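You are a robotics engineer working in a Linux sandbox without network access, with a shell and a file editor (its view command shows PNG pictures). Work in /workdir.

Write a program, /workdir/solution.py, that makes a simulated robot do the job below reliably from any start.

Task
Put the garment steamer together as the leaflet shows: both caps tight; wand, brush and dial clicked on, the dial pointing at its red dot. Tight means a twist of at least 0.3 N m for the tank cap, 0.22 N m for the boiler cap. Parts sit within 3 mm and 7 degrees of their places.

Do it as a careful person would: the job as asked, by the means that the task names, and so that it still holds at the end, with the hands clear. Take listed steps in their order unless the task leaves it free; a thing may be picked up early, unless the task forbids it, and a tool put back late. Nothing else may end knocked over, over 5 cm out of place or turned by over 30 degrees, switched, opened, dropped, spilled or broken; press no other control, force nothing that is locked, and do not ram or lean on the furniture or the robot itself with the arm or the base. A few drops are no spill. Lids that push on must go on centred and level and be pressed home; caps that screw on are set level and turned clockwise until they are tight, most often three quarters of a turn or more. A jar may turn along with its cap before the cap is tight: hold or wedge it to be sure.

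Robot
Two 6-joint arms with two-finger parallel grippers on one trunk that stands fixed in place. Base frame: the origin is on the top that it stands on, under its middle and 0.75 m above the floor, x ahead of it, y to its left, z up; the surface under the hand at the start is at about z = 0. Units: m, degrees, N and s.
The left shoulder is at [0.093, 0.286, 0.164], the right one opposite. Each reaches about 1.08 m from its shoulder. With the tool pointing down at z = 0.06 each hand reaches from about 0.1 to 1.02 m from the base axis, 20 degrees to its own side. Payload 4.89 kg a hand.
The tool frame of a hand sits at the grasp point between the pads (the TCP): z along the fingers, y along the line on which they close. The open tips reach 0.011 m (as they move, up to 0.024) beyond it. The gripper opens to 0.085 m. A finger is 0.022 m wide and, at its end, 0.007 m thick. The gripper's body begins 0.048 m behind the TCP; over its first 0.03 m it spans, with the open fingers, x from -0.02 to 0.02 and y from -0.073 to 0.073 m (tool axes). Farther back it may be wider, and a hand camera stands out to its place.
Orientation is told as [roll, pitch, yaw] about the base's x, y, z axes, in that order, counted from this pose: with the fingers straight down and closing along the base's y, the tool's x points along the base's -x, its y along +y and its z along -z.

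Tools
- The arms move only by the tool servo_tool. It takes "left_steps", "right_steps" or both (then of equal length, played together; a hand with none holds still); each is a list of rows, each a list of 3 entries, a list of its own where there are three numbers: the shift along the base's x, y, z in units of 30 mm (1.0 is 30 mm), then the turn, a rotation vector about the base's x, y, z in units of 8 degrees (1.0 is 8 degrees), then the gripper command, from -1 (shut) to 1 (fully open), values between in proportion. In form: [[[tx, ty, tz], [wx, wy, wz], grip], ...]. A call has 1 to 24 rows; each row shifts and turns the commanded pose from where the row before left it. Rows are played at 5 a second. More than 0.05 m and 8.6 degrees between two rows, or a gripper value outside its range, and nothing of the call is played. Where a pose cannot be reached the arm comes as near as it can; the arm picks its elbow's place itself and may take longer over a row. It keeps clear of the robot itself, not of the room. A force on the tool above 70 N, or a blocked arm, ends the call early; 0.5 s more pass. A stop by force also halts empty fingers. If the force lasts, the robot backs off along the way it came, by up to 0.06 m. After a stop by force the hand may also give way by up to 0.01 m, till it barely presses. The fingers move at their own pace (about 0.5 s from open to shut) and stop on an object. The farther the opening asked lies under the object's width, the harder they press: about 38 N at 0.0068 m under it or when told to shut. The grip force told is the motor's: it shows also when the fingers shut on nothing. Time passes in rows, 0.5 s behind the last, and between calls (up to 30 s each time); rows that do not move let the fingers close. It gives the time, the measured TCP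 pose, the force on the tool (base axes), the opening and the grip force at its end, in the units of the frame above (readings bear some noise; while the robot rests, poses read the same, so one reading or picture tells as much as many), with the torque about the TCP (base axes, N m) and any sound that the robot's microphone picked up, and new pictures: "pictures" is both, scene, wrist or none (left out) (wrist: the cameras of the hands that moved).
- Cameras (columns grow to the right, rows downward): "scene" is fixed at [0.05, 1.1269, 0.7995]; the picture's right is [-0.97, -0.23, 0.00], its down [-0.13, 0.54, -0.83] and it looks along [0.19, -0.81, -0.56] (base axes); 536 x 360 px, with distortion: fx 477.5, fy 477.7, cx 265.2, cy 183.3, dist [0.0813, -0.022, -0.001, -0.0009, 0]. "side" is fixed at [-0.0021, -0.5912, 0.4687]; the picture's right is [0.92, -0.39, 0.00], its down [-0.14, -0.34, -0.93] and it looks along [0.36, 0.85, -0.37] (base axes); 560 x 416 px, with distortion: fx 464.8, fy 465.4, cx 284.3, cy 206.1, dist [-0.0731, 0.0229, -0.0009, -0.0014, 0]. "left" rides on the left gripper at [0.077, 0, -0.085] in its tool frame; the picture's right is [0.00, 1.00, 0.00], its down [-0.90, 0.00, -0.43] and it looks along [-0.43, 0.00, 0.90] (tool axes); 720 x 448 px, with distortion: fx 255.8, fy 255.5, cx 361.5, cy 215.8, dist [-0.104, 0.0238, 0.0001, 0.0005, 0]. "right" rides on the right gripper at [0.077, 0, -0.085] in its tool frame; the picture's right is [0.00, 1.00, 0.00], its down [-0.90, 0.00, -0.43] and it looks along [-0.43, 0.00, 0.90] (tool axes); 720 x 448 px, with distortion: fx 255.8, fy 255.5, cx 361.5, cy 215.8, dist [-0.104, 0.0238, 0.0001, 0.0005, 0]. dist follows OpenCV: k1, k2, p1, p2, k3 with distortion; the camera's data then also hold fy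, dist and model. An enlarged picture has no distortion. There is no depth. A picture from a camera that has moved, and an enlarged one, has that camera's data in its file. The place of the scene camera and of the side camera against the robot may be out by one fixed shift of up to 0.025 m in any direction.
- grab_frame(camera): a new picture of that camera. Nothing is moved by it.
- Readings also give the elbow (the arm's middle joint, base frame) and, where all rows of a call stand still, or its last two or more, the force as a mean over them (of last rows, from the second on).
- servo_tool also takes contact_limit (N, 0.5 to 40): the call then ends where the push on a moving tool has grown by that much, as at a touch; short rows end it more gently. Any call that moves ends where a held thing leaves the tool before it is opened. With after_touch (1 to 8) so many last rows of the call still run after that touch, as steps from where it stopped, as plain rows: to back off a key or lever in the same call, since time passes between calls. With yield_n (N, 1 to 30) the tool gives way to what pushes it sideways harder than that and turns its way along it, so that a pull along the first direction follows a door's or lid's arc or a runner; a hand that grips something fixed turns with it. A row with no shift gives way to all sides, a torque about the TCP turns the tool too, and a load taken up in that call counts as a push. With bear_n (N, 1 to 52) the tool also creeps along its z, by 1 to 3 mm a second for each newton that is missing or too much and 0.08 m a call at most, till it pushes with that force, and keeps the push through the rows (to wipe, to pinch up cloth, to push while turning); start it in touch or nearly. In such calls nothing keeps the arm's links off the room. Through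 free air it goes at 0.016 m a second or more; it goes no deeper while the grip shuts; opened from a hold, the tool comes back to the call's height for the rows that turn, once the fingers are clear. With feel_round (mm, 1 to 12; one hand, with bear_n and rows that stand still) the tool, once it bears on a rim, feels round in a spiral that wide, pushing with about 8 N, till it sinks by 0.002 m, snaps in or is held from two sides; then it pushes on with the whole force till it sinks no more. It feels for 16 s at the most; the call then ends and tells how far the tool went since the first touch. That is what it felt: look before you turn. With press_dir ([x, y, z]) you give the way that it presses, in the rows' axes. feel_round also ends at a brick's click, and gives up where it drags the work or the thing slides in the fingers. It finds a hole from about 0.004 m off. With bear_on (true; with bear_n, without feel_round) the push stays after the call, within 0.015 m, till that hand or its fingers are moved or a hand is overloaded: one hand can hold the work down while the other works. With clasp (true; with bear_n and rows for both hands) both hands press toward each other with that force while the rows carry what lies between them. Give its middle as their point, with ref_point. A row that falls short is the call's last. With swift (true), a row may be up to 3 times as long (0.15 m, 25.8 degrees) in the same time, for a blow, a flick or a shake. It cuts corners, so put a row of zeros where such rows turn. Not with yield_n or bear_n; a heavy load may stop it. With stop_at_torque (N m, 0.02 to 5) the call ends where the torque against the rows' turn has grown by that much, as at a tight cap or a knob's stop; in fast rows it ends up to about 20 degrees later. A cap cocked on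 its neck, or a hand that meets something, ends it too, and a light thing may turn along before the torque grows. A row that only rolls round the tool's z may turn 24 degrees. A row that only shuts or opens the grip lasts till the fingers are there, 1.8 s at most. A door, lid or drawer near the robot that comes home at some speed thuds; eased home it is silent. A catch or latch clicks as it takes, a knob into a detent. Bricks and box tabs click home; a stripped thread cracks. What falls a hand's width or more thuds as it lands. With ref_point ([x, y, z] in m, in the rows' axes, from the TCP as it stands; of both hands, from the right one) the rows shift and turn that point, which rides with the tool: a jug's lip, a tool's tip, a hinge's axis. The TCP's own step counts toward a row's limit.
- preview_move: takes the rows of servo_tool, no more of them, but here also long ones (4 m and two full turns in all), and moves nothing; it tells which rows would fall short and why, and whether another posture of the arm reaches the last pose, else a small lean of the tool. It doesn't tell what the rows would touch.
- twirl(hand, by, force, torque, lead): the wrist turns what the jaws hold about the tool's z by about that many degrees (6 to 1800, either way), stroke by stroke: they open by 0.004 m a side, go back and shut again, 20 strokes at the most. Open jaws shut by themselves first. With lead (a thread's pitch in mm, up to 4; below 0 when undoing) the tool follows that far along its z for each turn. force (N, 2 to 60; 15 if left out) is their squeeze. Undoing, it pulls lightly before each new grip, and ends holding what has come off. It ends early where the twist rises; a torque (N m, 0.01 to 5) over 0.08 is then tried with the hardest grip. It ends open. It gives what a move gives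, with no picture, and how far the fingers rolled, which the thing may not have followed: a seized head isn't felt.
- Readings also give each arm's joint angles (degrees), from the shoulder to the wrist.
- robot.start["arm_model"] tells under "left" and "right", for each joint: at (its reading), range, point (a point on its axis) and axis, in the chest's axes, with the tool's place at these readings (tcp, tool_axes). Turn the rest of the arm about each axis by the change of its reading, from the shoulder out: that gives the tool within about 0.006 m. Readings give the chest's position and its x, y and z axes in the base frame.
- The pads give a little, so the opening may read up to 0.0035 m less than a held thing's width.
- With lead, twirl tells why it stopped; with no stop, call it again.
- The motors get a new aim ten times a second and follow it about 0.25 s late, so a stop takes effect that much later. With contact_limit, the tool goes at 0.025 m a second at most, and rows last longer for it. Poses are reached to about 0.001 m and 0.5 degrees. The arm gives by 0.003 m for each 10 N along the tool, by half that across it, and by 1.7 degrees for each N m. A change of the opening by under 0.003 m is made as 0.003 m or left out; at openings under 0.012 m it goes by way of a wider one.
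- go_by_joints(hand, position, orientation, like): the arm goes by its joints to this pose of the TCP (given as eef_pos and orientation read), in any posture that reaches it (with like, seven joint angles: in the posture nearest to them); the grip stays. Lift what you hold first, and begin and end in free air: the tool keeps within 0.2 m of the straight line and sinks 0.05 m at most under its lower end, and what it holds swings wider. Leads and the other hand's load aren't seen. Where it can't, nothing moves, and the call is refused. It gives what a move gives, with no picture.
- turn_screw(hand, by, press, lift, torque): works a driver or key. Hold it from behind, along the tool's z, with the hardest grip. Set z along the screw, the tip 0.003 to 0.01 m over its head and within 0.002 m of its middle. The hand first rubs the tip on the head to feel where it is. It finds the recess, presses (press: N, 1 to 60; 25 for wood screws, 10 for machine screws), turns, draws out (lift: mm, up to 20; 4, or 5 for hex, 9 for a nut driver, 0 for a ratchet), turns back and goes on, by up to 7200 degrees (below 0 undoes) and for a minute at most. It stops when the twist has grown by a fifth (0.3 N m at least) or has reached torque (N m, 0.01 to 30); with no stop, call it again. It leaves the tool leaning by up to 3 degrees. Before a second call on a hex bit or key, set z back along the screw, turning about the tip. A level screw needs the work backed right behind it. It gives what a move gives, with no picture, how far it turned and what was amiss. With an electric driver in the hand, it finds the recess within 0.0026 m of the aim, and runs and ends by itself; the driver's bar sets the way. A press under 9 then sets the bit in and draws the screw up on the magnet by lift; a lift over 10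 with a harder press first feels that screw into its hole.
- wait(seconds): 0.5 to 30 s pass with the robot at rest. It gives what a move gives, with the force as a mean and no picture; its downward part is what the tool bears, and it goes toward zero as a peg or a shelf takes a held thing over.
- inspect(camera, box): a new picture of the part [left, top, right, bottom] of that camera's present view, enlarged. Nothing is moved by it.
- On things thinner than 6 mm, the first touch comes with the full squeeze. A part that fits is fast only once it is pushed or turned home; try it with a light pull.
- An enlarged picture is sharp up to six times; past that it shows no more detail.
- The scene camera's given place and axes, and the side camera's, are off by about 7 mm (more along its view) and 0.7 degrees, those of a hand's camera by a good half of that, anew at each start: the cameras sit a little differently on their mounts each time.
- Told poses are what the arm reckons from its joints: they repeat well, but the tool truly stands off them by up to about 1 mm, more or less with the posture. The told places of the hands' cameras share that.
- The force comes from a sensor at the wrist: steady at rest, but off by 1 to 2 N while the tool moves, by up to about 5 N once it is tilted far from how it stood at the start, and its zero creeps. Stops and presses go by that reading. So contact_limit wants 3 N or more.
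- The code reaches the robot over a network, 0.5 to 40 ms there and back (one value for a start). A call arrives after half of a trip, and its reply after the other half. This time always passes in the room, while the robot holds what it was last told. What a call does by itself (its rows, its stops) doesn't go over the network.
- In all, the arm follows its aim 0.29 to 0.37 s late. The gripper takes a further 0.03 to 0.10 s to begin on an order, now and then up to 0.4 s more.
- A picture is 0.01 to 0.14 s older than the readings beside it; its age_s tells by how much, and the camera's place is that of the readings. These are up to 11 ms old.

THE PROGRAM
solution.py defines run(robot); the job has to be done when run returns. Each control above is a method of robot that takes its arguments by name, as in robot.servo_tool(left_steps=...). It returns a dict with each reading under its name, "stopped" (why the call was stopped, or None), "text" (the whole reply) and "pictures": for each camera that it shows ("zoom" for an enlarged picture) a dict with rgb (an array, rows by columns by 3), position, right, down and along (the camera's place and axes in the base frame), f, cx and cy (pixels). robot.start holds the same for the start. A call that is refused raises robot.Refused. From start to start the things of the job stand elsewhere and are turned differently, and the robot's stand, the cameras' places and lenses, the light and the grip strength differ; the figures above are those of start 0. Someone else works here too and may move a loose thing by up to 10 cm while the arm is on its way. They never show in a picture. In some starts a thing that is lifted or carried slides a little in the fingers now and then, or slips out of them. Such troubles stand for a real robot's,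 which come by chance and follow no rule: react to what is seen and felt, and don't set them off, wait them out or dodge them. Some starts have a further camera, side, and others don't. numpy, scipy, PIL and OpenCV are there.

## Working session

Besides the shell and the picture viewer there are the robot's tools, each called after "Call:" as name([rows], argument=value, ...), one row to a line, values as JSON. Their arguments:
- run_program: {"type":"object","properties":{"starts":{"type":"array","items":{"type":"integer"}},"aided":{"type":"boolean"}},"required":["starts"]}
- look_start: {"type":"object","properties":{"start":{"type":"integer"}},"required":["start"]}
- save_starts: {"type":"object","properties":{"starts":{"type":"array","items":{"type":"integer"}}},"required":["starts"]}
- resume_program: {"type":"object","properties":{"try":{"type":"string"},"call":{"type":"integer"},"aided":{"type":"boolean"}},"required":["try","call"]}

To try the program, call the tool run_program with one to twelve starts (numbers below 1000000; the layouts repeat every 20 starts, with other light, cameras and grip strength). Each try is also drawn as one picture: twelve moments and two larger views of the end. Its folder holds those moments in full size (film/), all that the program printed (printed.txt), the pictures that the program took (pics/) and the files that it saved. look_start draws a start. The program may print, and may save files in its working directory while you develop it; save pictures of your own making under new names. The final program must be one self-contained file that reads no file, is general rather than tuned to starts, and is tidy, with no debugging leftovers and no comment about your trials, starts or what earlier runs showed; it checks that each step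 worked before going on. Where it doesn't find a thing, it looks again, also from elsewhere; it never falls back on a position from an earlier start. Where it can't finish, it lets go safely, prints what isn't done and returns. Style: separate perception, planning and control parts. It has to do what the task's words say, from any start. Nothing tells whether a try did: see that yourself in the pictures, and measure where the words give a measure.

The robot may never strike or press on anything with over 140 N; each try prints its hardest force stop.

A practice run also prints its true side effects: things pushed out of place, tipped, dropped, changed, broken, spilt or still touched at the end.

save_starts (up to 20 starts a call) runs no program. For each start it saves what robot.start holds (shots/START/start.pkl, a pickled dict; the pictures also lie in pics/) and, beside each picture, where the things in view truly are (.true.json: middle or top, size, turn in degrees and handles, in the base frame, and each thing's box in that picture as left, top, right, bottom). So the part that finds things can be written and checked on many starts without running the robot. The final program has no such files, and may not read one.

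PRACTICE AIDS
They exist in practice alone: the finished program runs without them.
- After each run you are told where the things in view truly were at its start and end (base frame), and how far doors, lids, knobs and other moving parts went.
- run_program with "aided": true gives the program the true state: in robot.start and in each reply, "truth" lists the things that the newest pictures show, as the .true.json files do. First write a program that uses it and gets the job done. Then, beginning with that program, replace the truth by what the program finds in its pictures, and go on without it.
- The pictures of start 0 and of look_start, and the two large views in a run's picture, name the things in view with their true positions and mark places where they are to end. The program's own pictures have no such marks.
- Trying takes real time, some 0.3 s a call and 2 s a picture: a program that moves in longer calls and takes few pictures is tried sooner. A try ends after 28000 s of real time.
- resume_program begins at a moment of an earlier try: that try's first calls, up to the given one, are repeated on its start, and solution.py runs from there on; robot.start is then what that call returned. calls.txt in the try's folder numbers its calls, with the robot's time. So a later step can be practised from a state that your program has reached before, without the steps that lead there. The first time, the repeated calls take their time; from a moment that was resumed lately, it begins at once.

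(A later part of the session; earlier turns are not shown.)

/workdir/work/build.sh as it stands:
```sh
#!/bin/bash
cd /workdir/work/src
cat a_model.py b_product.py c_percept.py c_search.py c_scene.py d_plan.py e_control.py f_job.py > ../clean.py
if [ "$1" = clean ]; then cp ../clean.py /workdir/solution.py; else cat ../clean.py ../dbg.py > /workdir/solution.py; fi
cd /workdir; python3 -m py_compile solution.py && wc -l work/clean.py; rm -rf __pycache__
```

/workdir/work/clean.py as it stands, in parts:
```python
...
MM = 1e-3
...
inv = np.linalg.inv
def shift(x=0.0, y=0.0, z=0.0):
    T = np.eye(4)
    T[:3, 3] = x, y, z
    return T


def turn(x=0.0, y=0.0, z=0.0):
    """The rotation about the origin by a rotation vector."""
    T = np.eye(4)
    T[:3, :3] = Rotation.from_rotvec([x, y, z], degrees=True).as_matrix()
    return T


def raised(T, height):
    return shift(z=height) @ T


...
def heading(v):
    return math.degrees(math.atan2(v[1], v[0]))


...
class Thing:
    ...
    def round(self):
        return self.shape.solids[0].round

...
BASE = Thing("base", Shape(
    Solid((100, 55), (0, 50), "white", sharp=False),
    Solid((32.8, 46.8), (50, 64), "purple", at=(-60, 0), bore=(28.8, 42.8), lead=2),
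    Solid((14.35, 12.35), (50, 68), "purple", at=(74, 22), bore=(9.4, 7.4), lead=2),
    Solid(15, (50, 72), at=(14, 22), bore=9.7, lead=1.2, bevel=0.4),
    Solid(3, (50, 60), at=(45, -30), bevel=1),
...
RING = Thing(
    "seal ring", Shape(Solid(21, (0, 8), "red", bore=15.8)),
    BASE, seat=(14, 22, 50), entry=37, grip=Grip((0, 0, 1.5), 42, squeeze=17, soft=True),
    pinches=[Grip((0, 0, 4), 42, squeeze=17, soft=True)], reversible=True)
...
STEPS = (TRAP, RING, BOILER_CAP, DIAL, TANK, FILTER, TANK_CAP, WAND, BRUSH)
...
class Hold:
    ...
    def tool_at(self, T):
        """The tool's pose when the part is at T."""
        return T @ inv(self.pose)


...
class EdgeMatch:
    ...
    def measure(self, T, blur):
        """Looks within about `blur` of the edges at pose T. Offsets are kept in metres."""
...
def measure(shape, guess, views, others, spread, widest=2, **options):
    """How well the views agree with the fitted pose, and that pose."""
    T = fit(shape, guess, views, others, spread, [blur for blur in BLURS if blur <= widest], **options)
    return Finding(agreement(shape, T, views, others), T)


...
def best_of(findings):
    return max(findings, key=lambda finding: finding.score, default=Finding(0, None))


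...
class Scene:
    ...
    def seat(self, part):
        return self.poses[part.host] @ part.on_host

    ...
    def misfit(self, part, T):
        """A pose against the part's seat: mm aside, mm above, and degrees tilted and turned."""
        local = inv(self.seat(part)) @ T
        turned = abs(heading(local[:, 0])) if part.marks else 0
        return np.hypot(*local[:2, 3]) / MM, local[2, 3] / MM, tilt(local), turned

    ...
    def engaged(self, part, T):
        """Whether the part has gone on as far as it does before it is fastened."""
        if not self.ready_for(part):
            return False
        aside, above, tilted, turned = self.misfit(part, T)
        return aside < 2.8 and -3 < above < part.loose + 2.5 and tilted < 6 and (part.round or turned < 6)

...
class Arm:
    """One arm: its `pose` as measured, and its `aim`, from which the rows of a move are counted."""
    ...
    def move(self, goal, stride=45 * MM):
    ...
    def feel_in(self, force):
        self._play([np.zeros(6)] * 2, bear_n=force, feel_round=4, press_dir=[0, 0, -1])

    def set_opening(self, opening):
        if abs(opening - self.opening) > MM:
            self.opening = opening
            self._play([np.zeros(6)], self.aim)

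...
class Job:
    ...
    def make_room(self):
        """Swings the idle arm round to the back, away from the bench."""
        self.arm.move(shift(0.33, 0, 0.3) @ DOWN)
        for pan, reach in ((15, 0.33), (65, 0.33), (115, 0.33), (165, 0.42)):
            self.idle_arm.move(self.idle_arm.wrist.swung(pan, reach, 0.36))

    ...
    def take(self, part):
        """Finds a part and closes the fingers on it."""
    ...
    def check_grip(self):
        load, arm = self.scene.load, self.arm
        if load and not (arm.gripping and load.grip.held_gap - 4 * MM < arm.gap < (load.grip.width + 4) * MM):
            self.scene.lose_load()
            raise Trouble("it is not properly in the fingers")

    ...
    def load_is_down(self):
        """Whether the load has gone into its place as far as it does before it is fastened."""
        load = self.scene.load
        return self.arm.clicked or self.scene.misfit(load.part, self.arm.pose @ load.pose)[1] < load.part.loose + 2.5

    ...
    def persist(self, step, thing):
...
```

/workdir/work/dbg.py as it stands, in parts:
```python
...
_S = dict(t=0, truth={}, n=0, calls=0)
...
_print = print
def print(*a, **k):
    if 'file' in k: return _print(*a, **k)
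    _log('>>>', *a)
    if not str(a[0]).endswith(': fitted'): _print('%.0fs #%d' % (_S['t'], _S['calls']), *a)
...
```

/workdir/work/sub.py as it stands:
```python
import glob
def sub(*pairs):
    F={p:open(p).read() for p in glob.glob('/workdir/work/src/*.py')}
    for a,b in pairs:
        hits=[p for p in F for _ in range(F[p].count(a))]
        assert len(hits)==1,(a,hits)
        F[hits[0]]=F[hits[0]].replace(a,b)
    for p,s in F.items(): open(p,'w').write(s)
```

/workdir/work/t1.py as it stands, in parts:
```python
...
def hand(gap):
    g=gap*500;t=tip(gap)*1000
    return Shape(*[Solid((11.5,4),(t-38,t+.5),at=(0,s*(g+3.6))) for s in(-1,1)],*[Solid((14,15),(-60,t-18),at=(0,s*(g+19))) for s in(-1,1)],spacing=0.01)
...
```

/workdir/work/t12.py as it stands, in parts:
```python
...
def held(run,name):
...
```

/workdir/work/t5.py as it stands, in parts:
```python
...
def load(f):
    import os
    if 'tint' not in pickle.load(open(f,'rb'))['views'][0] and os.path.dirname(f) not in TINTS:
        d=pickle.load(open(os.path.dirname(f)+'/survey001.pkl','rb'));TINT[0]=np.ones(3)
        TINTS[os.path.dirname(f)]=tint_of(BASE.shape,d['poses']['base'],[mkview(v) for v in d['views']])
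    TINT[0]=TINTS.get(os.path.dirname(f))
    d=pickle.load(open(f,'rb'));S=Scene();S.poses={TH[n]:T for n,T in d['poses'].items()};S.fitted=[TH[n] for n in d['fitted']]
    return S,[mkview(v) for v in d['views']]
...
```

Call:
resume_program(try="044_start131", call=75, aided=true)

```text
start 131: the program ran to its end; ended at 122 s after 28 calls; force stops 0; side effects: steamer seal is still touched; picture: runs/046_start131/film.png
truly, at the start (base frame, m): steamer base middle [0.206, 0.009, 0.036], turned 173.0 degrees; limescale trap middle [0.245, 0.228, 0.032], turned -90.0 degrees; seal ring middle [0.224, -0.187, 0.008], turned -90.0 degrees; water tank middle [0.415, 0.2, 0.045], turned -90.0 degrees; filter cartridge middle [0.33, 0.226, 0.039], turned -90.0 degrees; boiler cap middle [0.296, -0.188, 0.022], turned -90.0 degrees; steam dial middle [0.211, 0.182, 0.012], turned -140.0 degrees; tank cap middle [0.285, 0.18, 0.02], turned -90.0 degrees; steam wand middle [0.432, -0.188, 0.072], turned -90.0 degrees; fabric brush middle [0.364, -0.188, 0.013], turned -90.0 degrees; steamer leaflet middle [0.69, 0.008, 0.3], turned -90.0 degrees; front flap middle [0.579, 0.065, 0.127], turned to 0.0 degrees (shut 0.0, open 90.0); dust flap middle [0.73, -0.103, 0.132], turned to 0.0 degrees (shut 0.0, open 60.0); front flap middle [0.57, 0.433, 0.295], turned to 0.0 degrees (shut 0.0, open 90.0); front flap middle [0.575, 0.423, 0.379], turned to 0.0 degrees (shut 0.0, open 90.0); ribbon middle [0.661, -0.175, 0.001], its own corners [[0.726, -0.146, 0.001], [0.725, -0.197, 0.001], [0.72, -0.215, 0.001], [0.728, -0.164, 0.001]], 100% lying open
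truly, at the end (base frame, m): steamer base middle [0.206, 0.009, 0.036], turned 173.0 degrees; limescale trap middle [0.19, -0.01, 0.06], turned -97.0 degrees; seal ring middle [0.189, -0.012, 0.068], turned -57.0 degrees; water tank middle [0.415, 0.2, 0.045], turned -90.0 degrees; filter cartridge middle [0.33, 0.226, 0.039], turned -90.0 degrees; boiler cap middle [0.296, -0.188, 0.022], turned -90.0 degrees; steam dial middle [0.211, 0.182, 0.012], turned -140.0 degrees; tank cap middle [0.285, 0.18, 0.02], turned -90.0 degrees; steam wand middle [0.432, -0.188, 0.072], turned -90.0 degrees; fabric brush middle [0.364, -0.188, 0.013], turned -90.0 degrees; wand tray middle [0.332, -0.188, 0.011], turned -90.0 degrees; tank tray middle [0.325, 0.2, 0.012], turned -90.0 degrees; front flap middle [0.573, 0.066, 0.043], turned to 0.0 degrees (shut 0.0, open 90.0); front flap middle [0.579, 0.065, 0.127], turned to 0.0 degrees (shut 0.0, open 90.0); bagged black top middle [0.307, -0.434, 0.014], turned -92.0 degrees; bagged grey top middle [0.279, -0.441, 0.033], turned -91.0 degrees
truly, parts that move: front flap turns from 0 (shut) to 90 (open) degrees: 0 at the start, 0 to 0 on the way, 0 at the end; dust flap turns from 0 (shut) to 60 (open) degrees: 0 at the start, 0 to 0 on the way, 0 at the end; front flap turns from 0 (shut) to 90 (open) degrees: 0 at the start, 0 to 0 on the way, 0 at the end; front flap turns from 0 (shut) to 90 (open) degrees: 0 at the start, 0 to 0 on the way, 0 at the end; front flap turns from 0 (shut) to 90 (open) degrees: 0 at the start, 0 to 0 on the way, 0 at the end; front flap turns from 0 (shut) to 90 (open) degrees: 0 at the start, 0 to 0 on the way, 0 at the end; front flap turns from 0 (shut) to 90 (open) degrees: 0 at the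 start, 0 to 0 on the way, 0 at the end; front flap turns from 0 (shut) to 90 (open) degrees: 0 at the start, 0 to 0 on the way, 0 at the end
0 [189.7, -11.3, 115.4] gap 25.9 3.5 [0.2, 0.5, -0.9]  ([0.19, -0.012, 0.093], 0)
1 [189.7, -11.4, 113.4] gap 25.9 3.1 [-0.2, -0.1, -0.8]  ([0.19, -0.012, 0.091], 0)
2 [189.8, -11.4, 111.3] gap 25.9 3.5 [-0.2, 0.4, -0.6]  ([0.19, -0.012, 0.089], 0)
3 [189.8, -11.3, 109.0] gap 28.9 9.4 [-0.2, 0.4, -0.3]  ([0.19, -0.012, 0.087], 0)
4 [189.5, -11.4, 107.3] gap 40.5 35.7 [-0.1, 0.2, -0.4]  ([0.19, -0.012, 0.086], 0)
5 [189.7, -11.4, 105.3] gap 40.5 35.9 [-0.1, 0.0, -0.2]  ([0.19, -0.012, 0.084], 0)
6 [189.7, -11.5, 103.0] gap 40.5 35.5 [-0.4, -0.2, -0.4]  ([0.19, -0.012, 0.082], 0)
7 [189.5, -11.4, 101.5] gap 40.5 35.8 [0.2, -0.3, -0.8]  ([0.189, -0.012, 0.08], 0)
8 [189.6, -11.5, 99.2] gap 40.5 36.2 [-0.2, 0.0, -0.6]  ([0.189, -0.012, 0.077], 0)
9 [189.5, -11.5, 98.0] gap 40.5 35.8 [-0.3, 0.1, -0.7]  ([0.189, -0.012, 0.076], 0)
10 [189.5, -11.5, 95.8] gap 40.5 35.5 [0.0, -0.7, 0.1]  ([0.189, -0.012, 0.074], 0)
11 [189.6, -11.5, 93.6] gap 40.5 35.6 [0.2, -0.3, -0.1]  ([0.189, -0.012, 0.072], 0)
12 [189.4, -11.4, 91.6] gap 40.5 35.6 [0.4, -0.6, -0.1]  ([0.189, -0.012, 0.07], 0)
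13 [189.5, -11.5, 89.6] gap 40.5 36.0 [0.5, 0.0, -0.1]  ([0.189, -0.012, 0.068], 0)
```

```bash
cd /workdir; cat > solution.py <<'E'
import numpy as np, cv2
def run(robot):
    def show(r,tag):
        z=robot.inspect(camera='right',box=[290,150,430,290])
        t={x['name']:x for x in z.get('truth',[])}.get('seal ring')
        print(tag,np.round(np.array(r['right_eef_pos'])*1e3,1).tolist(),'gap %.1f'%(r['right_finger_gap']*1e3),r['right_gripper_force'],r['right_ft_force'],(r['stopped'] or '')[-70:-45], (t['centre'],t['tilt'],t['foot_top_z']) if t else '')
    for o in (29,33,36.5):
        g=2*o/85-1
        show(robot.servo_tool(right_steps=[[[0,0,0],[0,0,0],g]]),o)
    for i in range(7):
        show(robot.servo_tool(right_steps=[[[0,0,-2/30],[0,0,0],g]]),i)
    show(robot.servo_tool(right_steps=[[[0,0,-3/30],[0,0,0],g]]*10,contact_limit=5),'down')
E
```

```text
(no output)
```

Call:
resume_program(try="044_start141", call=74, aided=true)

```text
start 141: the program ran to its end; ended at 121 s after 22 calls; force stops 0; side effects: none; picture: runs/047_start141/film.png
truly, at the start (base frame, m): steamer base middle [0.322, 0.104, 0.036], turned 71.0 degrees; limescale trap middle [0.245, 0.328, 0.032], turned -90.0 degrees; seal ring middle [0.221, -0.084, 0.008], turned -92.0 degrees; water tank middle [0.415, 0.3, 0.045], turned -90.0 degrees; filter cartridge middle [0.33, 0.326, 0.039], turned -90.0 degrees; boiler cap middle [0.293, -0.086, 0.022], turned -92.0 degrees; steam dial middle [0.211, 0.282, 0.012], turned -140.0 degrees; tank cap middle [0.285, 0.28, 0.02], turned -90.0 degrees; steam wand middle [0.429, -0.09, 0.072], turned -92.0 degrees; fabric brush middle [0.361, -0.088, 0.013], turned -92.0 degrees; front flap middle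 [0.575, 0.523, 0.379], turned to 0.0 degrees (shut 0.0, open 90.0); front flap middle [0.57, 0.533, 0.295], turned to 0.0 degrees (shut 0.0, open 90.0); front flap middle [0.569, 0.506, 0.462], turned to 0.0 degrees (shut 0.0, open 90.0); front flap middle [0.572, 0.537, 0.211], turned to 0.0 degrees (shut 0.0, open 90.0); front flap middle [0.569, 0.498, 0.546], turned to 0.0 degrees (shut 0.0, open 90.0); mailer box lid middle [0.718, 0.533, 0.334], turned to -0.0 degrees (shut 0.0, open 112.0)
truly, at the end (base frame, m): steamer base middle [0.322, 0.104, 0.036], turned 71.0 degrees; limescale trap middle [0.305, 0.123, 0.06], turned -98.0 degrees; seal ring middle [0.305, 0.12, 0.07], turned -34.0 degrees; water tank middle [0.415, 0.3, 0.045], turned -90.0 degrees; filter cartridge middle [0.33, 0.326, 0.039], turned -90.0 degrees; boiler cap middle [0.293, -0.086, 0.022], turned -92.0 degrees; steam dial middle [0.211, 0.282, 0.012], turned -140.0 degrees; tank cap middle [0.285, 0.28, 0.02], turned -90.0 degrees; steam wand middle [0.429, -0.09, 0.072], turned -92.0 degrees; fabric brush middle [0.361, -0.088, 0.013], turned -92.0 degrees; tank tray middle [0.325, 0.3, 0.012], turned -90.0 degrees; wand tray middle [0.329, -0.087, 0.011], turned -92.0 degrees; front flap middle [0.573, 0.166, 0.043], turned to 0.0 degrees (shut 0.0, open 90.0); front flap middle [0.579, 0.165, 0.127], turned to 0.0 degrees (shut 0.0, open 90.0); bagged navy top middle [0.317, 0.527, 0.032], turned -88.0 degrees; steamer leaflet middle [0.69, 0.108, 0.3], turned -90.0 degrees
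truly, parts that move: front flap turns from 0 (shut) to 90 (open) degrees: 0 at the start, 0 to 0 on the way, 0 at the end; front flap turns from 0 (shut) to 90 (open) degrees: 0 at the start, 0 to 0 on the way, 0 at the end; front flap turns from 0 (shut) to 90 (open) degrees: 0 at the start, 0 to 0 on the way, 0 at the end; front flap turns from 0 (shut) to 90 (open) degrees: 0 at the start, 0 to 0 on the way, 0 at the end; front flap turns from 0 (shut) to 90 (open) degrees: 0 at the start, 0 to 0 on the way, 0 at the end; mailer box lid turns from 0 (shut) to 112 (open) degrees: -0 at the start, -0 to -0 on the way, -0 at the end; front flap turns from 0 (shut) to 90 (open) degrees: 0 at the start, 0 to 0 on the way, 0 at the end; front flap turns from 0 (shut) to 90 (open) degrees: 0 at the start, 0 to 0 on the way, 0 at the end
29 [304.7, 124.0, 117.0] gap 28.8 0.1 [-0.3, -0.1, -0.3]  ([0.304, 0.121, 0.072], 31, [0.053, 0.09])
33 [304.7, 124.0, 117.0] gap 32.9 0.1 [-0.3, 0.0, -0.4]  ([0.305, 0.121, 0.07], 33, [0.051, 0.089])
36.5 [304.6, 124.0, 117.0] gap 36.7 0.1 [-0.2, -0.1, -0.4]  ([0.305, 0.121, 0.07], 33, [0.051, 0.089])
0 [304.7, 123.9, 114.8] gap 36.7 0.1 [-0.1, -0.1, -0.6]  ([0.305, 0.121, 0.07], 33, [0.051, 0.089])
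1 [304.7, 124.1, 112.5] gap 36.7 0.0 [-0.2, -0.2, 0.4]  ([0.305, 0.121, 0.07], 33, [0.051, 0.089])
2 [304.4, 124.0, 110.5] gap 36.7 0.1 [-0.4, 0.3, 0.0]  ([0.305, 0.121, 0.07], 33, [0.051, 0.089])
3 [304.3, 124.0, 108.2] gap 36.7 0.0 [-0.2, 0.0, -0.1]  ([0.305, 0.121, 0.07], 33, [0.051, 0.089])
4 [304.4, 123.9, 106.3] gap 36.7 0.0 [-0.4, 0.0, 0.5]  ([0.305, 0.121, 0.07], 33, [0.051, 0.089])
5 [304.5, 123.9, 104.2] gap 36.7 0.1 [-0.4, 0.0, -0.1]  ([0.305, 0.121, 0.07], 33, [0.051, 0.089])
6 [304.3, 124.0, 102.2] gap 36.7 0.1 [-0.2, -0.1, -0.5]  ([0.305, 0.121, 0.07], 33, [0.051, 0.089])
down [304.5, 124.4, 95.4] gap 36.7 0.0 [-0.2, 0.5, -0.4] ommanded pose now lies on ([0.305, 0.12, 0.07], 38, [0.049, 0.092])
```

```bash
cd /workdir; cat > solution.py <<'E'
import numpy as np, cv2
def run(robot):
    def show(r,tag):
        z=robot.inspect(camera='right',box=[290,150,430,290])
        t={x['name']:x for x in z.get('truth',[])}.get('seal ring')
        print(tag,np.round(np.array(r['right_eef_pos'])*1e3,1).tolist(),'gap %.1f'%(r['right_finger_gap']*1e3),r['right_gripper_force'],r['right_ft_force'],(r['stopped'] or '')[-70:-45], (t['centre'],t['tilt'],t['foot_top_z']) if t else '')
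    show(robot.start,'start')
    for o in (47.4,41.8,36.2,30.6,25):
        g=2*o/85-1
        show(robot.servo_tool(right_steps=[[[0,0,0],[0,0,0],g]]),o)
    show(robot.servo_tool(right_steps=[[[0,0,25/6/30],[0,0,0],g]]*6,contact_limit=10),'lift')
    show(robot.servo_tool(right_steps=[[[0,0,z/30],[0,0,0],g] for z in (13,26,26,13)]),'up')
    show(robot.servo_tool(right_steps=[[[22/8/30,162/8/30,0],[0,0,51/64],g]]*8),'over')
    show(robot.servo_tool(right_steps=[[[61/4/30,44/4/30,0],[0,0,0],g]]*4),'over')
E
```

```text
(no output)
```

Call:
resume_program(try="044_start141", call=59, aided=true)

```text
start 141: the program ran to its end; ended at 106 s after 19 calls; force stops 0; side effects: none; picture: runs/048_start141/film.png
truly, at the start (base frame, m): steamer base middle [0.322, 0.104, 0.036], turned 71.0 degrees; limescale trap middle [0.245, 0.328, 0.032], turned -90.0 degrees; seal ring middle [0.221, -0.084, 0.008], turned -92.0 degrees; water tank middle [0.415, 0.3, 0.045], turned -90.0 degrees; filter cartridge middle [0.33, 0.326, 0.039], turned -90.0 degrees; boiler cap middle [0.293, -0.086, 0.022], turned -92.0 degrees; steam dial middle [0.211, 0.282, 0.012], turned -140.0 degrees; tank cap middle [0.285, 0.28, 0.02], turned -90.0 degrees; steam wand middle [0.429, -0.09, 0.072], turned -92.0 degrees; fabric brush middle [0.361, -0.088, 0.013], turned -92.0 degrees; front flap middle [0.575, 0.523, 0.379], turned to 0.0 degrees (shut 0.0, open 90.0); front flap middle [0.57, 0.533, 0.295], turned to 0.0 degrees (shut 0.0, open 90.0); front flap middle [0.569, 0.506, 0.462], turned to 0.0 degrees (shut 0.0, open 90.0); front flap middle [0.572, 0.537, 0.211], turned to 0.0 degrees (shut 0.0, open 90.0); front flap middle [0.569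, 0.498, 0.546], turned to 0.0 degrees (shut 0.0, open 90.0); mailer box lid middle [0.718, 0.533, 0.334], turned to -0.0 degrees (shut 0.0, open 112.0)
truly, at the end (base frame, m): steamer base middle [0.322, 0.104, 0.036], turned 71.0 degrees; limescale trap middle [0.305, 0.124, 0.06], turned -98.0 degrees; seal ring middle [0.223, -0.008, 0.004], turned -76.0 degrees; water tank middle [0.415, 0.3, 0.045], turned -90.0 degrees; filter cartridge middle [0.33, 0.326, 0.039], turned -90.0 degrees; boiler cap middle [0.293, -0.086, 0.022], turned -92.0 degrees; steam dial middle [0.211, 0.282, 0.012], turned -140.0 degrees; tank cap middle [0.285, 0.28, 0.02], turned -90.0 degrees; steam wand middle [0.429, -0.09, 0.072], turned -92.0 degrees; fabric brush middle [0.361, -0.088, 0.013], turned -92.0 degrees; wand tray middle [0.329, -0.087, 0.011], turned -92.0 degrees; tank tray middle [0.325, 0.3, 0.012], turned -90.0 degrees; front flap middle [0.579, 0.165, 0.127], turned to 0.0 degrees (shut 0.0, open 90.0); front flap middle [0.573, 0.166, 0.043], turned to 0.0 degrees (shut 0.0, open 90.0); steamer leaflet middle [0.69, 0.108, 0.3], turned -90.0 degrees; ribbon middle [0.661, -0.075, 0.001], its own corners [[0.726, -0.046, 0.001], [0.725, -0.098, 0.001], [0.72, -0.115, 0.001], [0.728, -0.064, 0.001]], 100% lying open
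truly, parts that move: front flap turns from 0 (shut) to 90 (open) degrees: 0 at the start, 0 to 0 on the way, 0 at the end; front flap turns from 0 (shut) to 90 (open) degrees: 0 at the start, 0 to 0 on the way, 0 at the end; front flap turns from 0 (shut) to 90 (open) degrees: 0 at the start, 0 to 0 on the way, 0 at the end; front flap turns from 0 (shut) to 90 (open) degrees: 0 at the start, 0 to 0 on the way, 0 at the end; front flap turns from 0 (shut) to 90 (open) degrees: 0 at the start, 0 to 0 on the way, 0 at the end; mailer box lid turns from 0 (shut) to 112 (open) degrees: -0 at the start, -0 to -0 on the way, -0 at the end; front flap turns from 0 (shut) to 90 (open) degrees: 0 at the start, 0 to 0 on the way, 0 at the end; front flap turns from 0 (shut) to 90 (open) degrees: 0 at the start, 0 to 0 on the way, 0 at the end
start [222.1, -82.7, 28.8] gap 53.6 0.0 [0.3, -0.3, 0.3]  ([0.221, -0.084, 0.008], 0, [0.004, 0.012])
47.4 [222.2, -82.8, 28.8] gap 47.5 0.1 [0.3, -0.3, 0.4]  ([0.221, -0.084, 0.008], 0, [0.004, 0.012])
41.8 [222.2, -82.8, 28.8] gap 41.5 0.0 [0.1, -0.3, 0.4]  ([0.221, -0.084, 0.008], 0, [0.004, 0.012])
36.2 [222.1, -82.8, 29.1] gap 37.6 1.3 [-0.2, -0.1, 0.7]  ([0.221, -0.083, 0.008], 0, [0.004, 0.012])
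30.6 [222.0, -82.9, 29.5] gap 30.7 1.3 [-0.8, -0.7, 1.4]  ([0.221, -0.083, 0.008], 0, [0.004, 0.012])
25 [222.0, -82.9, 29.3] gap 26.0 4.0 [-0.2, -0.2, 1.4]  ([0.221, -0.083, 0.008], 0, [0.004, 0.012])
lift [221.8, -82.9, 54.1] gap 26.0 2.7 [0.0, -0.4, -0.9]  ([0.221, -0.083, 0.033], 0, [0.029, 0.037])
up [221.6, -82.8, 132.5] gap 26.0 3.5 [0.2, -0.4, -1.2]  ([0.221, -0.083, 0.111], 0, [0.107, 0.115])
over [239.5, 44.4, 132.3] gap 24.8 0.1 [0.0, -0.6, -0.3] e held thing left the too ([0.223, -0.008, 0.004], 0, [0.0, 0.008])
over [300.3, 88.1, 132.1] gap 24.8 0.1 [-0.2, 0.2, -0.7]  ([0.223, -0.008, 0.004], 0, [0.0, 0.008])
```

```bash
cd /workdir/work; ./build.sh >/dev/null; sed -n 1,40p t5.py | cut -c1-200; cat > t39.py <<'E'
import sys;sys.argv=['x']
from t5 import *
import glob
def scan(f):
    d=pickle.load(open(f,'rb'));S,V=load(f);v=V[-1];s=d['views'][-1];tool=s['tool'];gap=s['gap'];held=inv(tool)@s['held'][0][1]
    b=copy.copy(v);b.hand=v.hand[:1]
    out=[]
    for sx in (1,1.05,1.1):
        sq=tool@np.diag([sx,gap/.042,1,1]);row=[]
        for dz in (-2,0,2,4,6):
            best=best_of(measure(RING.shape,sq@shift(dx*MM,0,dz*MM)@held,[b],[],(1,.4,.01,0,0,0),1,axes=tool) for dx in (0,-dz*.7))
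            row.append('%.2f(%.1f)'%(best.score,((inv(sq)@best.pose)[0,3]-held[0,3])*1e3))
        out.append(' '.join(row))
    print(f[-25:],'z %.1f'%(held[2,3]*1e3));print('\n'.join('   '+o for o in out))
for f in ('141/c015','141/c025','131/c015','132/c015'): scan('../runs/044_start%s.pkl'%f)
E
python3 t39.py
```

```text
import pickle,sys,time
exec(open('/workdir/work/clean.py').read())
sys.path.insert(0,'/workdir/work');import mont
TH={t.name:t for t in(BASE,*STEPS)}
def desc(T): return '(%.1f %.1f %.1f yaw %.1f tilt %.1f)'%(*(T[:3,3]*1e3),heading(T[:,0]),angle_between(T[:3,2],UP))
def overlay(shape,T,v,others=(),k=1.5):
    m=EdgeMatch(v,shape,T,others);im=cv2.resize(v.rgb[:,:,::-1],None,fx=k,fy=k)
    if len(m.points)<3:return im
    m.measure(T,0.35*MM);s=m.support().max(1)
    for u,g in zip(v.pixels(m.world),s): cv2.circle(im,tuple(np.round(((u+.5)*k-.5)*16).astype(int).tolist()),20,(0,int(255*g),int(255*(1-g))),-1,cv2.LINE_AA,4)
    return im
TINTS={};TINT=[np.ones(3)]
def mkview(v):
    P=v['pose'];return View(dict(rgb=cv2.imdecode(v['png'],1),f=v['focal'][0],fy=v['focal'][1],cx=v['centre'][0],cy=v['centre'][1],position=P[:3,3],right=P[:3,0],down=P[:3,1],along=P[:3,2]),np.eye(4),
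def load(f):
    import os
    if 'tint' not in pickle.load(open(f,'rb'))['views'][0] and os.path.dirname(f) not in TINTS:
        d=pickle.load(open(os.path.dirname(f)+'/survey001.pkl','rb'));TINT[0]=np.ones(3)
        TINTS[os.path.dirname(f)]=tint_of(BASE.shape,d['poses']['base'],[mkview(v) for v in d['views']])
    TINT[0]=TINTS.get(os.path.dirname(f))
    d=pickle.load(open(f,'rb'));S=Scene();S.poses={TH[n]:T for n,T in d['poses'].items()};S.fitted=[TH[n] for n in d['fitted']]
    return S,[mkview(v) for v in d['views']]
if __name__=='__main__':
    S,V=load(sys.argv[1]);part=TH[sys.argv[2]];t=time.time()
    P=Planes(V,1.5)
    for c in P.candidates(part,shift(z=3*MM),4):
        sc,T=measure(part.shape,c,V,S.bodies(part),(3,3,3,1,1,3),3);print(desc(c),desc(T),np.round(sc,2),round(time.time()-t,1))
uns/044_start141/c015.pkl z 26.3
   0.64(1.5) 0.65(0.0) 0.61(-0.7) 0.56(-2.0) 0.48(0.7)
   0.48(0.2) 0.55(0.2) 0.61(-1.3) 0.59(-2.7) 0.52(-4.0)
   0.53(2.5) 0.55(1.2) 0.48(-0.1) 0.49(-2.2) 0.47(-3.7)
uns/044_start141/c025.pkl z 25.4
   0.61(1.5) 0.64(-0.1) 0.60(-0.4) 0.59(-2.0) 0.50(-3.7)
   0.50(2.3) 0.55(0.2) 0.58(-1.1) 0.57(-2.6) 0.51(-4.1)
   0.52(2.5) 0.56(1.2) 0.54(-0.0) 0.51(-0.3) 0.47(-3.7)
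uns/044_start131/c015.pkl z 26.5
   0.61(0.6) 0.62(-0.1) 0.51(-1.5) 0.52(1.7) 0.48(0.4)
   0.59(0.6) 0.60(-0.8) 0.53(-2.1) 0.47(0.8) 0.46(-4.5)
   0.52(2.0) 0.52(1.4) 0.49(-1.8) 0.44(-3.4) 0.45(0.1)
uns/044_start132/c015.pkl z 26.4
   0.69(0.4) 0.69(-0.1) 0.62(-1.8) 0.53(1.8) 0.57(0.5)
   0.61(0.8) 0.65(-0.7) 0.63(-2.2) 0.56(-3.0) 0.50(-4.4)
   0.54(1.8) 0.58(1.5) 0.56(-1.8) 0.55(-3.3) 0.52(-4.8)
```

```bash
cd /workdir/runs; cat > /tmp/l.py <<'E'
import re,glob,collections,numpy as np
D=collections.defaultdict(list)
for f in sorted(glob.glob('03[48]*/log.txt')+glob.glob('044*/log.txt')):
    for l in open(f):
        m=re.search(r'#(\d+) load (.*?) (0\.\d+) moved \[(.*?)\] rot \[(.*?)\] depth ([-\d.]+)',l)
        if m:
            mv=eval('['+m[4]+']');r=eval('['+m[5]+']');D[m[2]].append(mv[0])
            if abs(mv[0])>1.1 or abs(mv[2])>0.5 or abs(r[1])>1: print(f[:12],m[1],m[2],m[3],mv,r,m[6])
for k,v in D.items(): print(k,len(v),np.percentile(v,[2,10,50,90,98]).round(1))
E
python3 /tmp/l.py
```

```text
034_start107 68 seal ring 0.65 [0.8, 1.3, -2.4] [-0.0, -1.5, 0.0] 8.0
034_start107 230 wand 0.64 [-1.5, -0.1, -0.0] [0.0, -0.0, 0.5] 23.0
034_start107 233 wand 0.74 [-1.2, -0.4, -0.1] [-0.0, -0.7, -0.8] 23.3
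034_start108 169 filter 0.7 [-0.6, 0.5, 2.0] [0.0, 0.0, -0.0] 7.3
034_start109 146 dial 0.8 [-0.4, 0.1, 2.5] [-0.0, 0.0, -3.4] 8.1
034_start109 194 filter 0.76 [-1.1, 0.1, 1.9] [0.0, -0.8, 0.0] 7.9
034_start111 255 brush 0.82 [0.5, 0.1, -1.0] [-0.0, 0.0, -0.0] 12.1
034_start113 255 brush 0.87 [0.4, -0.1, -0.7] [0.0, 0.0, -0.1] 11.5
034_start116 223 wand 0.61 [-1.6, 0.5, 0.4] [-0.0, -0.6, 0.0] 23.2
034_start117 138 dial 0.8 [-1.5, -0.2, 2.6] [-0.0, -0.0, -2.4] 8.2
038_start119 42 limescale trap 0.77 [-1.4, 0.2, 0.0] [0.0, -1.7, 0.0] 9.8
038_start121 118 dial 0.77 [-2.6, -0.5, 1.8] [-0.0, 0.0, -0.6] 8.6
038_start123 68 seal ring 0.68 [-0.4, -0.3, -1.9] [-0.0, -2.8, -0.0] 7.9
038_start123 117 dial 0.8 [-1.8, 0.0, -0.0] [0.0, -0.0, 0.3] 10.1
038_start123 247 wand 0.7 [-1.2, 0.2, -0.0] [0.0, -0.7, 0.8] 23.0
038_start124 119 dial 0.73 [-1.2, 0.3, 0.0] [-0.0, 0.0, -0.7] 10.7
038_start124 224 wand 0.7 [-1.3, -0.3, -0.2] [0.0, -0.7, 0.3] 23.9
038_start125 121 dial 0.83 [-0.7, 0.1, 2.2] [-0.0, -0.0, -3.6] 8.3
038_start125 145 water tank 0.65 [-0.1, 0.0, 4.0] [0.0, 0.0, -0.1] 27.8
038_start126 171 water tank 0.65 [-0.4, -0.4, 7.2] [0.0, 0.0, 0.1] 24.5
038_start126 252 wand 0.74 [-0.8, 0.3, 6.0] [-0.0, 0.0, 0.2] 17.1
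038_start127 255 wand 0.79 [-1.3, 0.4, 0.5] [0.0, -0.6, 0.4] 23.2
038_start128 149 water tank 0.53 [1.3, 0.3, -0.0] [-0.0, 0.0, -0.3] 31.2
038_start128 152 water tank 0.66 [-0.8, -0.0, 1.2] [0.0, 0.0, 0.2] 30.0
038_start129 93 boiler cap 0.77 [1.2, 0.5, 0.0] [0.0, -0.0, -0.0] 19.6
038_start129 122 dial 0.78 [0.6, -0.1, 1.9] [0.0, -0.0, 0.3] 9.0
038_start129 227 wand 0.77 [-2.2, -0.1, -0.3] [0.0, -0.7, 0.6] 23.6
038_start130 93 boiler cap 0.71 [-1.2, 0.0, -0.0] [0.0, 0.0, 0.0] 19.7
038_start130 198 tank cap 0.66 [-1.7, -0.4, 0.0] [0.0, 0.0, 0.0] 19.7
038_start130 234 wand 0.63 [-1.5, -0.2, 0.1] [-0.0, -0.9, -0.7] 22.8
038_start130 259 brush 0.87 [-0.2, 0.3, 1.4] [0.0, 0.0, 0.1] 9.2
044_start131 249 brush 0.74 [0.7, -0.7, -1.1] [-0.0, 0.0, 0.0] 11.6
044_start132 196 tank cap 0.77 [-1.2, 0.2, -0.0] [-0.0, -0.0, -0.0] 19.8
044_start133 70 seal ring 0.71 [-0.2, -0.2, -1.8] [0.0, -2.1, 0.0] 8.0
044_start133 146 water tank 0.72 [1.2, 0.0, 0.0] [-0.0, -0.0, 0.1] 31.2
044_start134 149 water tank 0.7 [0.3, 0.5, 2.9] [0.0, -0.0, 0.1] 28.5
044_start134 152 water tank 0.74 [0.4, -0.0, 3.6] [0.0, -0.0, 0.0] 24.9
044_start134 260 brush 0.75 [1.9, -0.7, -1.1] [-0.0, -0.0, 0.1] 12.2
044_start136 148 dial 0.8 [-1.0, 0.6, 1.8] [0.0, -0.0, -2.4] 9.0
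044_start136 252 wand 0.82 [0.6, -0.4, 6.6] [0.0, 0.0, 0.3] 16.2
044_start136 302 brush 0.81 [-0.4, -0.7, 0.6] [0.0, -1.1, 0.3] 11.3
044_start139 198 filter 0.69 [-1.3, -0.5, 0.8] [-0.0, -0.7, -0.0] 9.1
044_start139 281 brush 0.74 [1.3, 0.9, 0.4] [0.0, 0.0, -0.1] 10.7
044_start140 119 dial 0.82 [-1.8, -0.2, 1.6] [0.0, -0.0, -2.5] 8.8
044_start140 148 water tank 0.77 [-0.7, -0.3, 4.3] [-0.0, -0.0, -0.0] 27.4
044_start141 69 seal ring 0.59 [2.0, -0.8, 0.0] [-0.0, -0.0, 0.0] 5.9
limescale trap 72 [-0.6 -0.4 -0.   0.3  0.6]
seal ring 70 [-0.6 -0.4  0.   0.3  0.7]
boiler cap 66 [-1.  -0.6  0.   0.4  0.8]
dial 66 [-1.8 -0.8 -0.1  0.4  0.6]
water tank 64 [-0.8 -0.6 -0.1  0.5  1.2]
filter 64 [-1.  -0.5 -0.1  0.3  0.4]
tank cap 75 [-1.1 -0.6 -0.1  0.3  0.8]
wand 60 [-1.6 -1.2 -0.1  0.2  0.7]
brush 60 [-0.8 -0.5  0.   0.5  1.2]
```

```bash
cd /workdir/work; python3 - <<'E'
from sub import sub
sub(('''    def _settle(self, part, guess, views, widest):''','''    def hangs(self, part, T):
        """Whether a soft part has caught on its way down round its neck."""
        aside, above = self.misfit(part, T)[:2]
        return part.grip.soft and aside < 9 and above < part.entry - 8 and not self.engaged(part, T)

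    def _settle(self, part, guess, views, widest):'''),
('''    def screw_on(self, part, fresh):''','''    def slide_down(self, part):
        """Levels a held ring that hangs askew on its neck and lowers it, without taking it off."""
        load, arm = self.scene.load, self.arm
        home = shift(*self.scene.seat(part)[:3, 3]) @ turn(z=heading((arm.pose @ load.pose)[:, 0]))
        load.rest = None
        arm.probe(load.tool_at(raised(home, (part.entry - 10) * MM)), 15, 2 * MM)
        if arm.probe(load.tool_at(raised(home, -4 * MM)), 5, 3 * MM) and not self.load_is_down():
            arm.feel_in(12)

    def screw_on(self, part, fresh):'''),
('''                self.take(part)
            if scene.load.rest is None:''','''                self.take(part)
            if scene.hangs(part, self.arm.pose @ scene.load.pose):
                self.slide_down(part)
            if scene.load.rest is None:'''))
E
cat > hang.py <<'E'

# ---- practice-only: let the ring fall over its neck once ----
_probe = Arm.probe
def probe(self, goal, force, stride=4 * MM):
    job = _S['job']; load = job.scene.load
    if load and load.part is RING and not _S.get('hung') and force == 5:
        _S['hung'] = True
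        rng = np.random.default_rng(int(self.robot.start['pictures']['right']['rgb'].sum()))
        self.move(shift(*rng.uniform(-1.5, 1.5, 2) * MM) @ goal); shut = self.opening
        self.set_opening(34 * MM); self.set_opening(shut); job.check_grip()
    return _probe(self, goal, force, stride)
Arm.probe = probe
def _short(self):
    self.make_room(); self.persist(self.survey, BASE)
    for part in STEPS[:2]: self.persist(self.install, part); _print(part.name, 'fitted')
Job.run = _short
E
./build.sh; cat hang.py >> ../solution.py
```

```text
1758 work/clean.py
```

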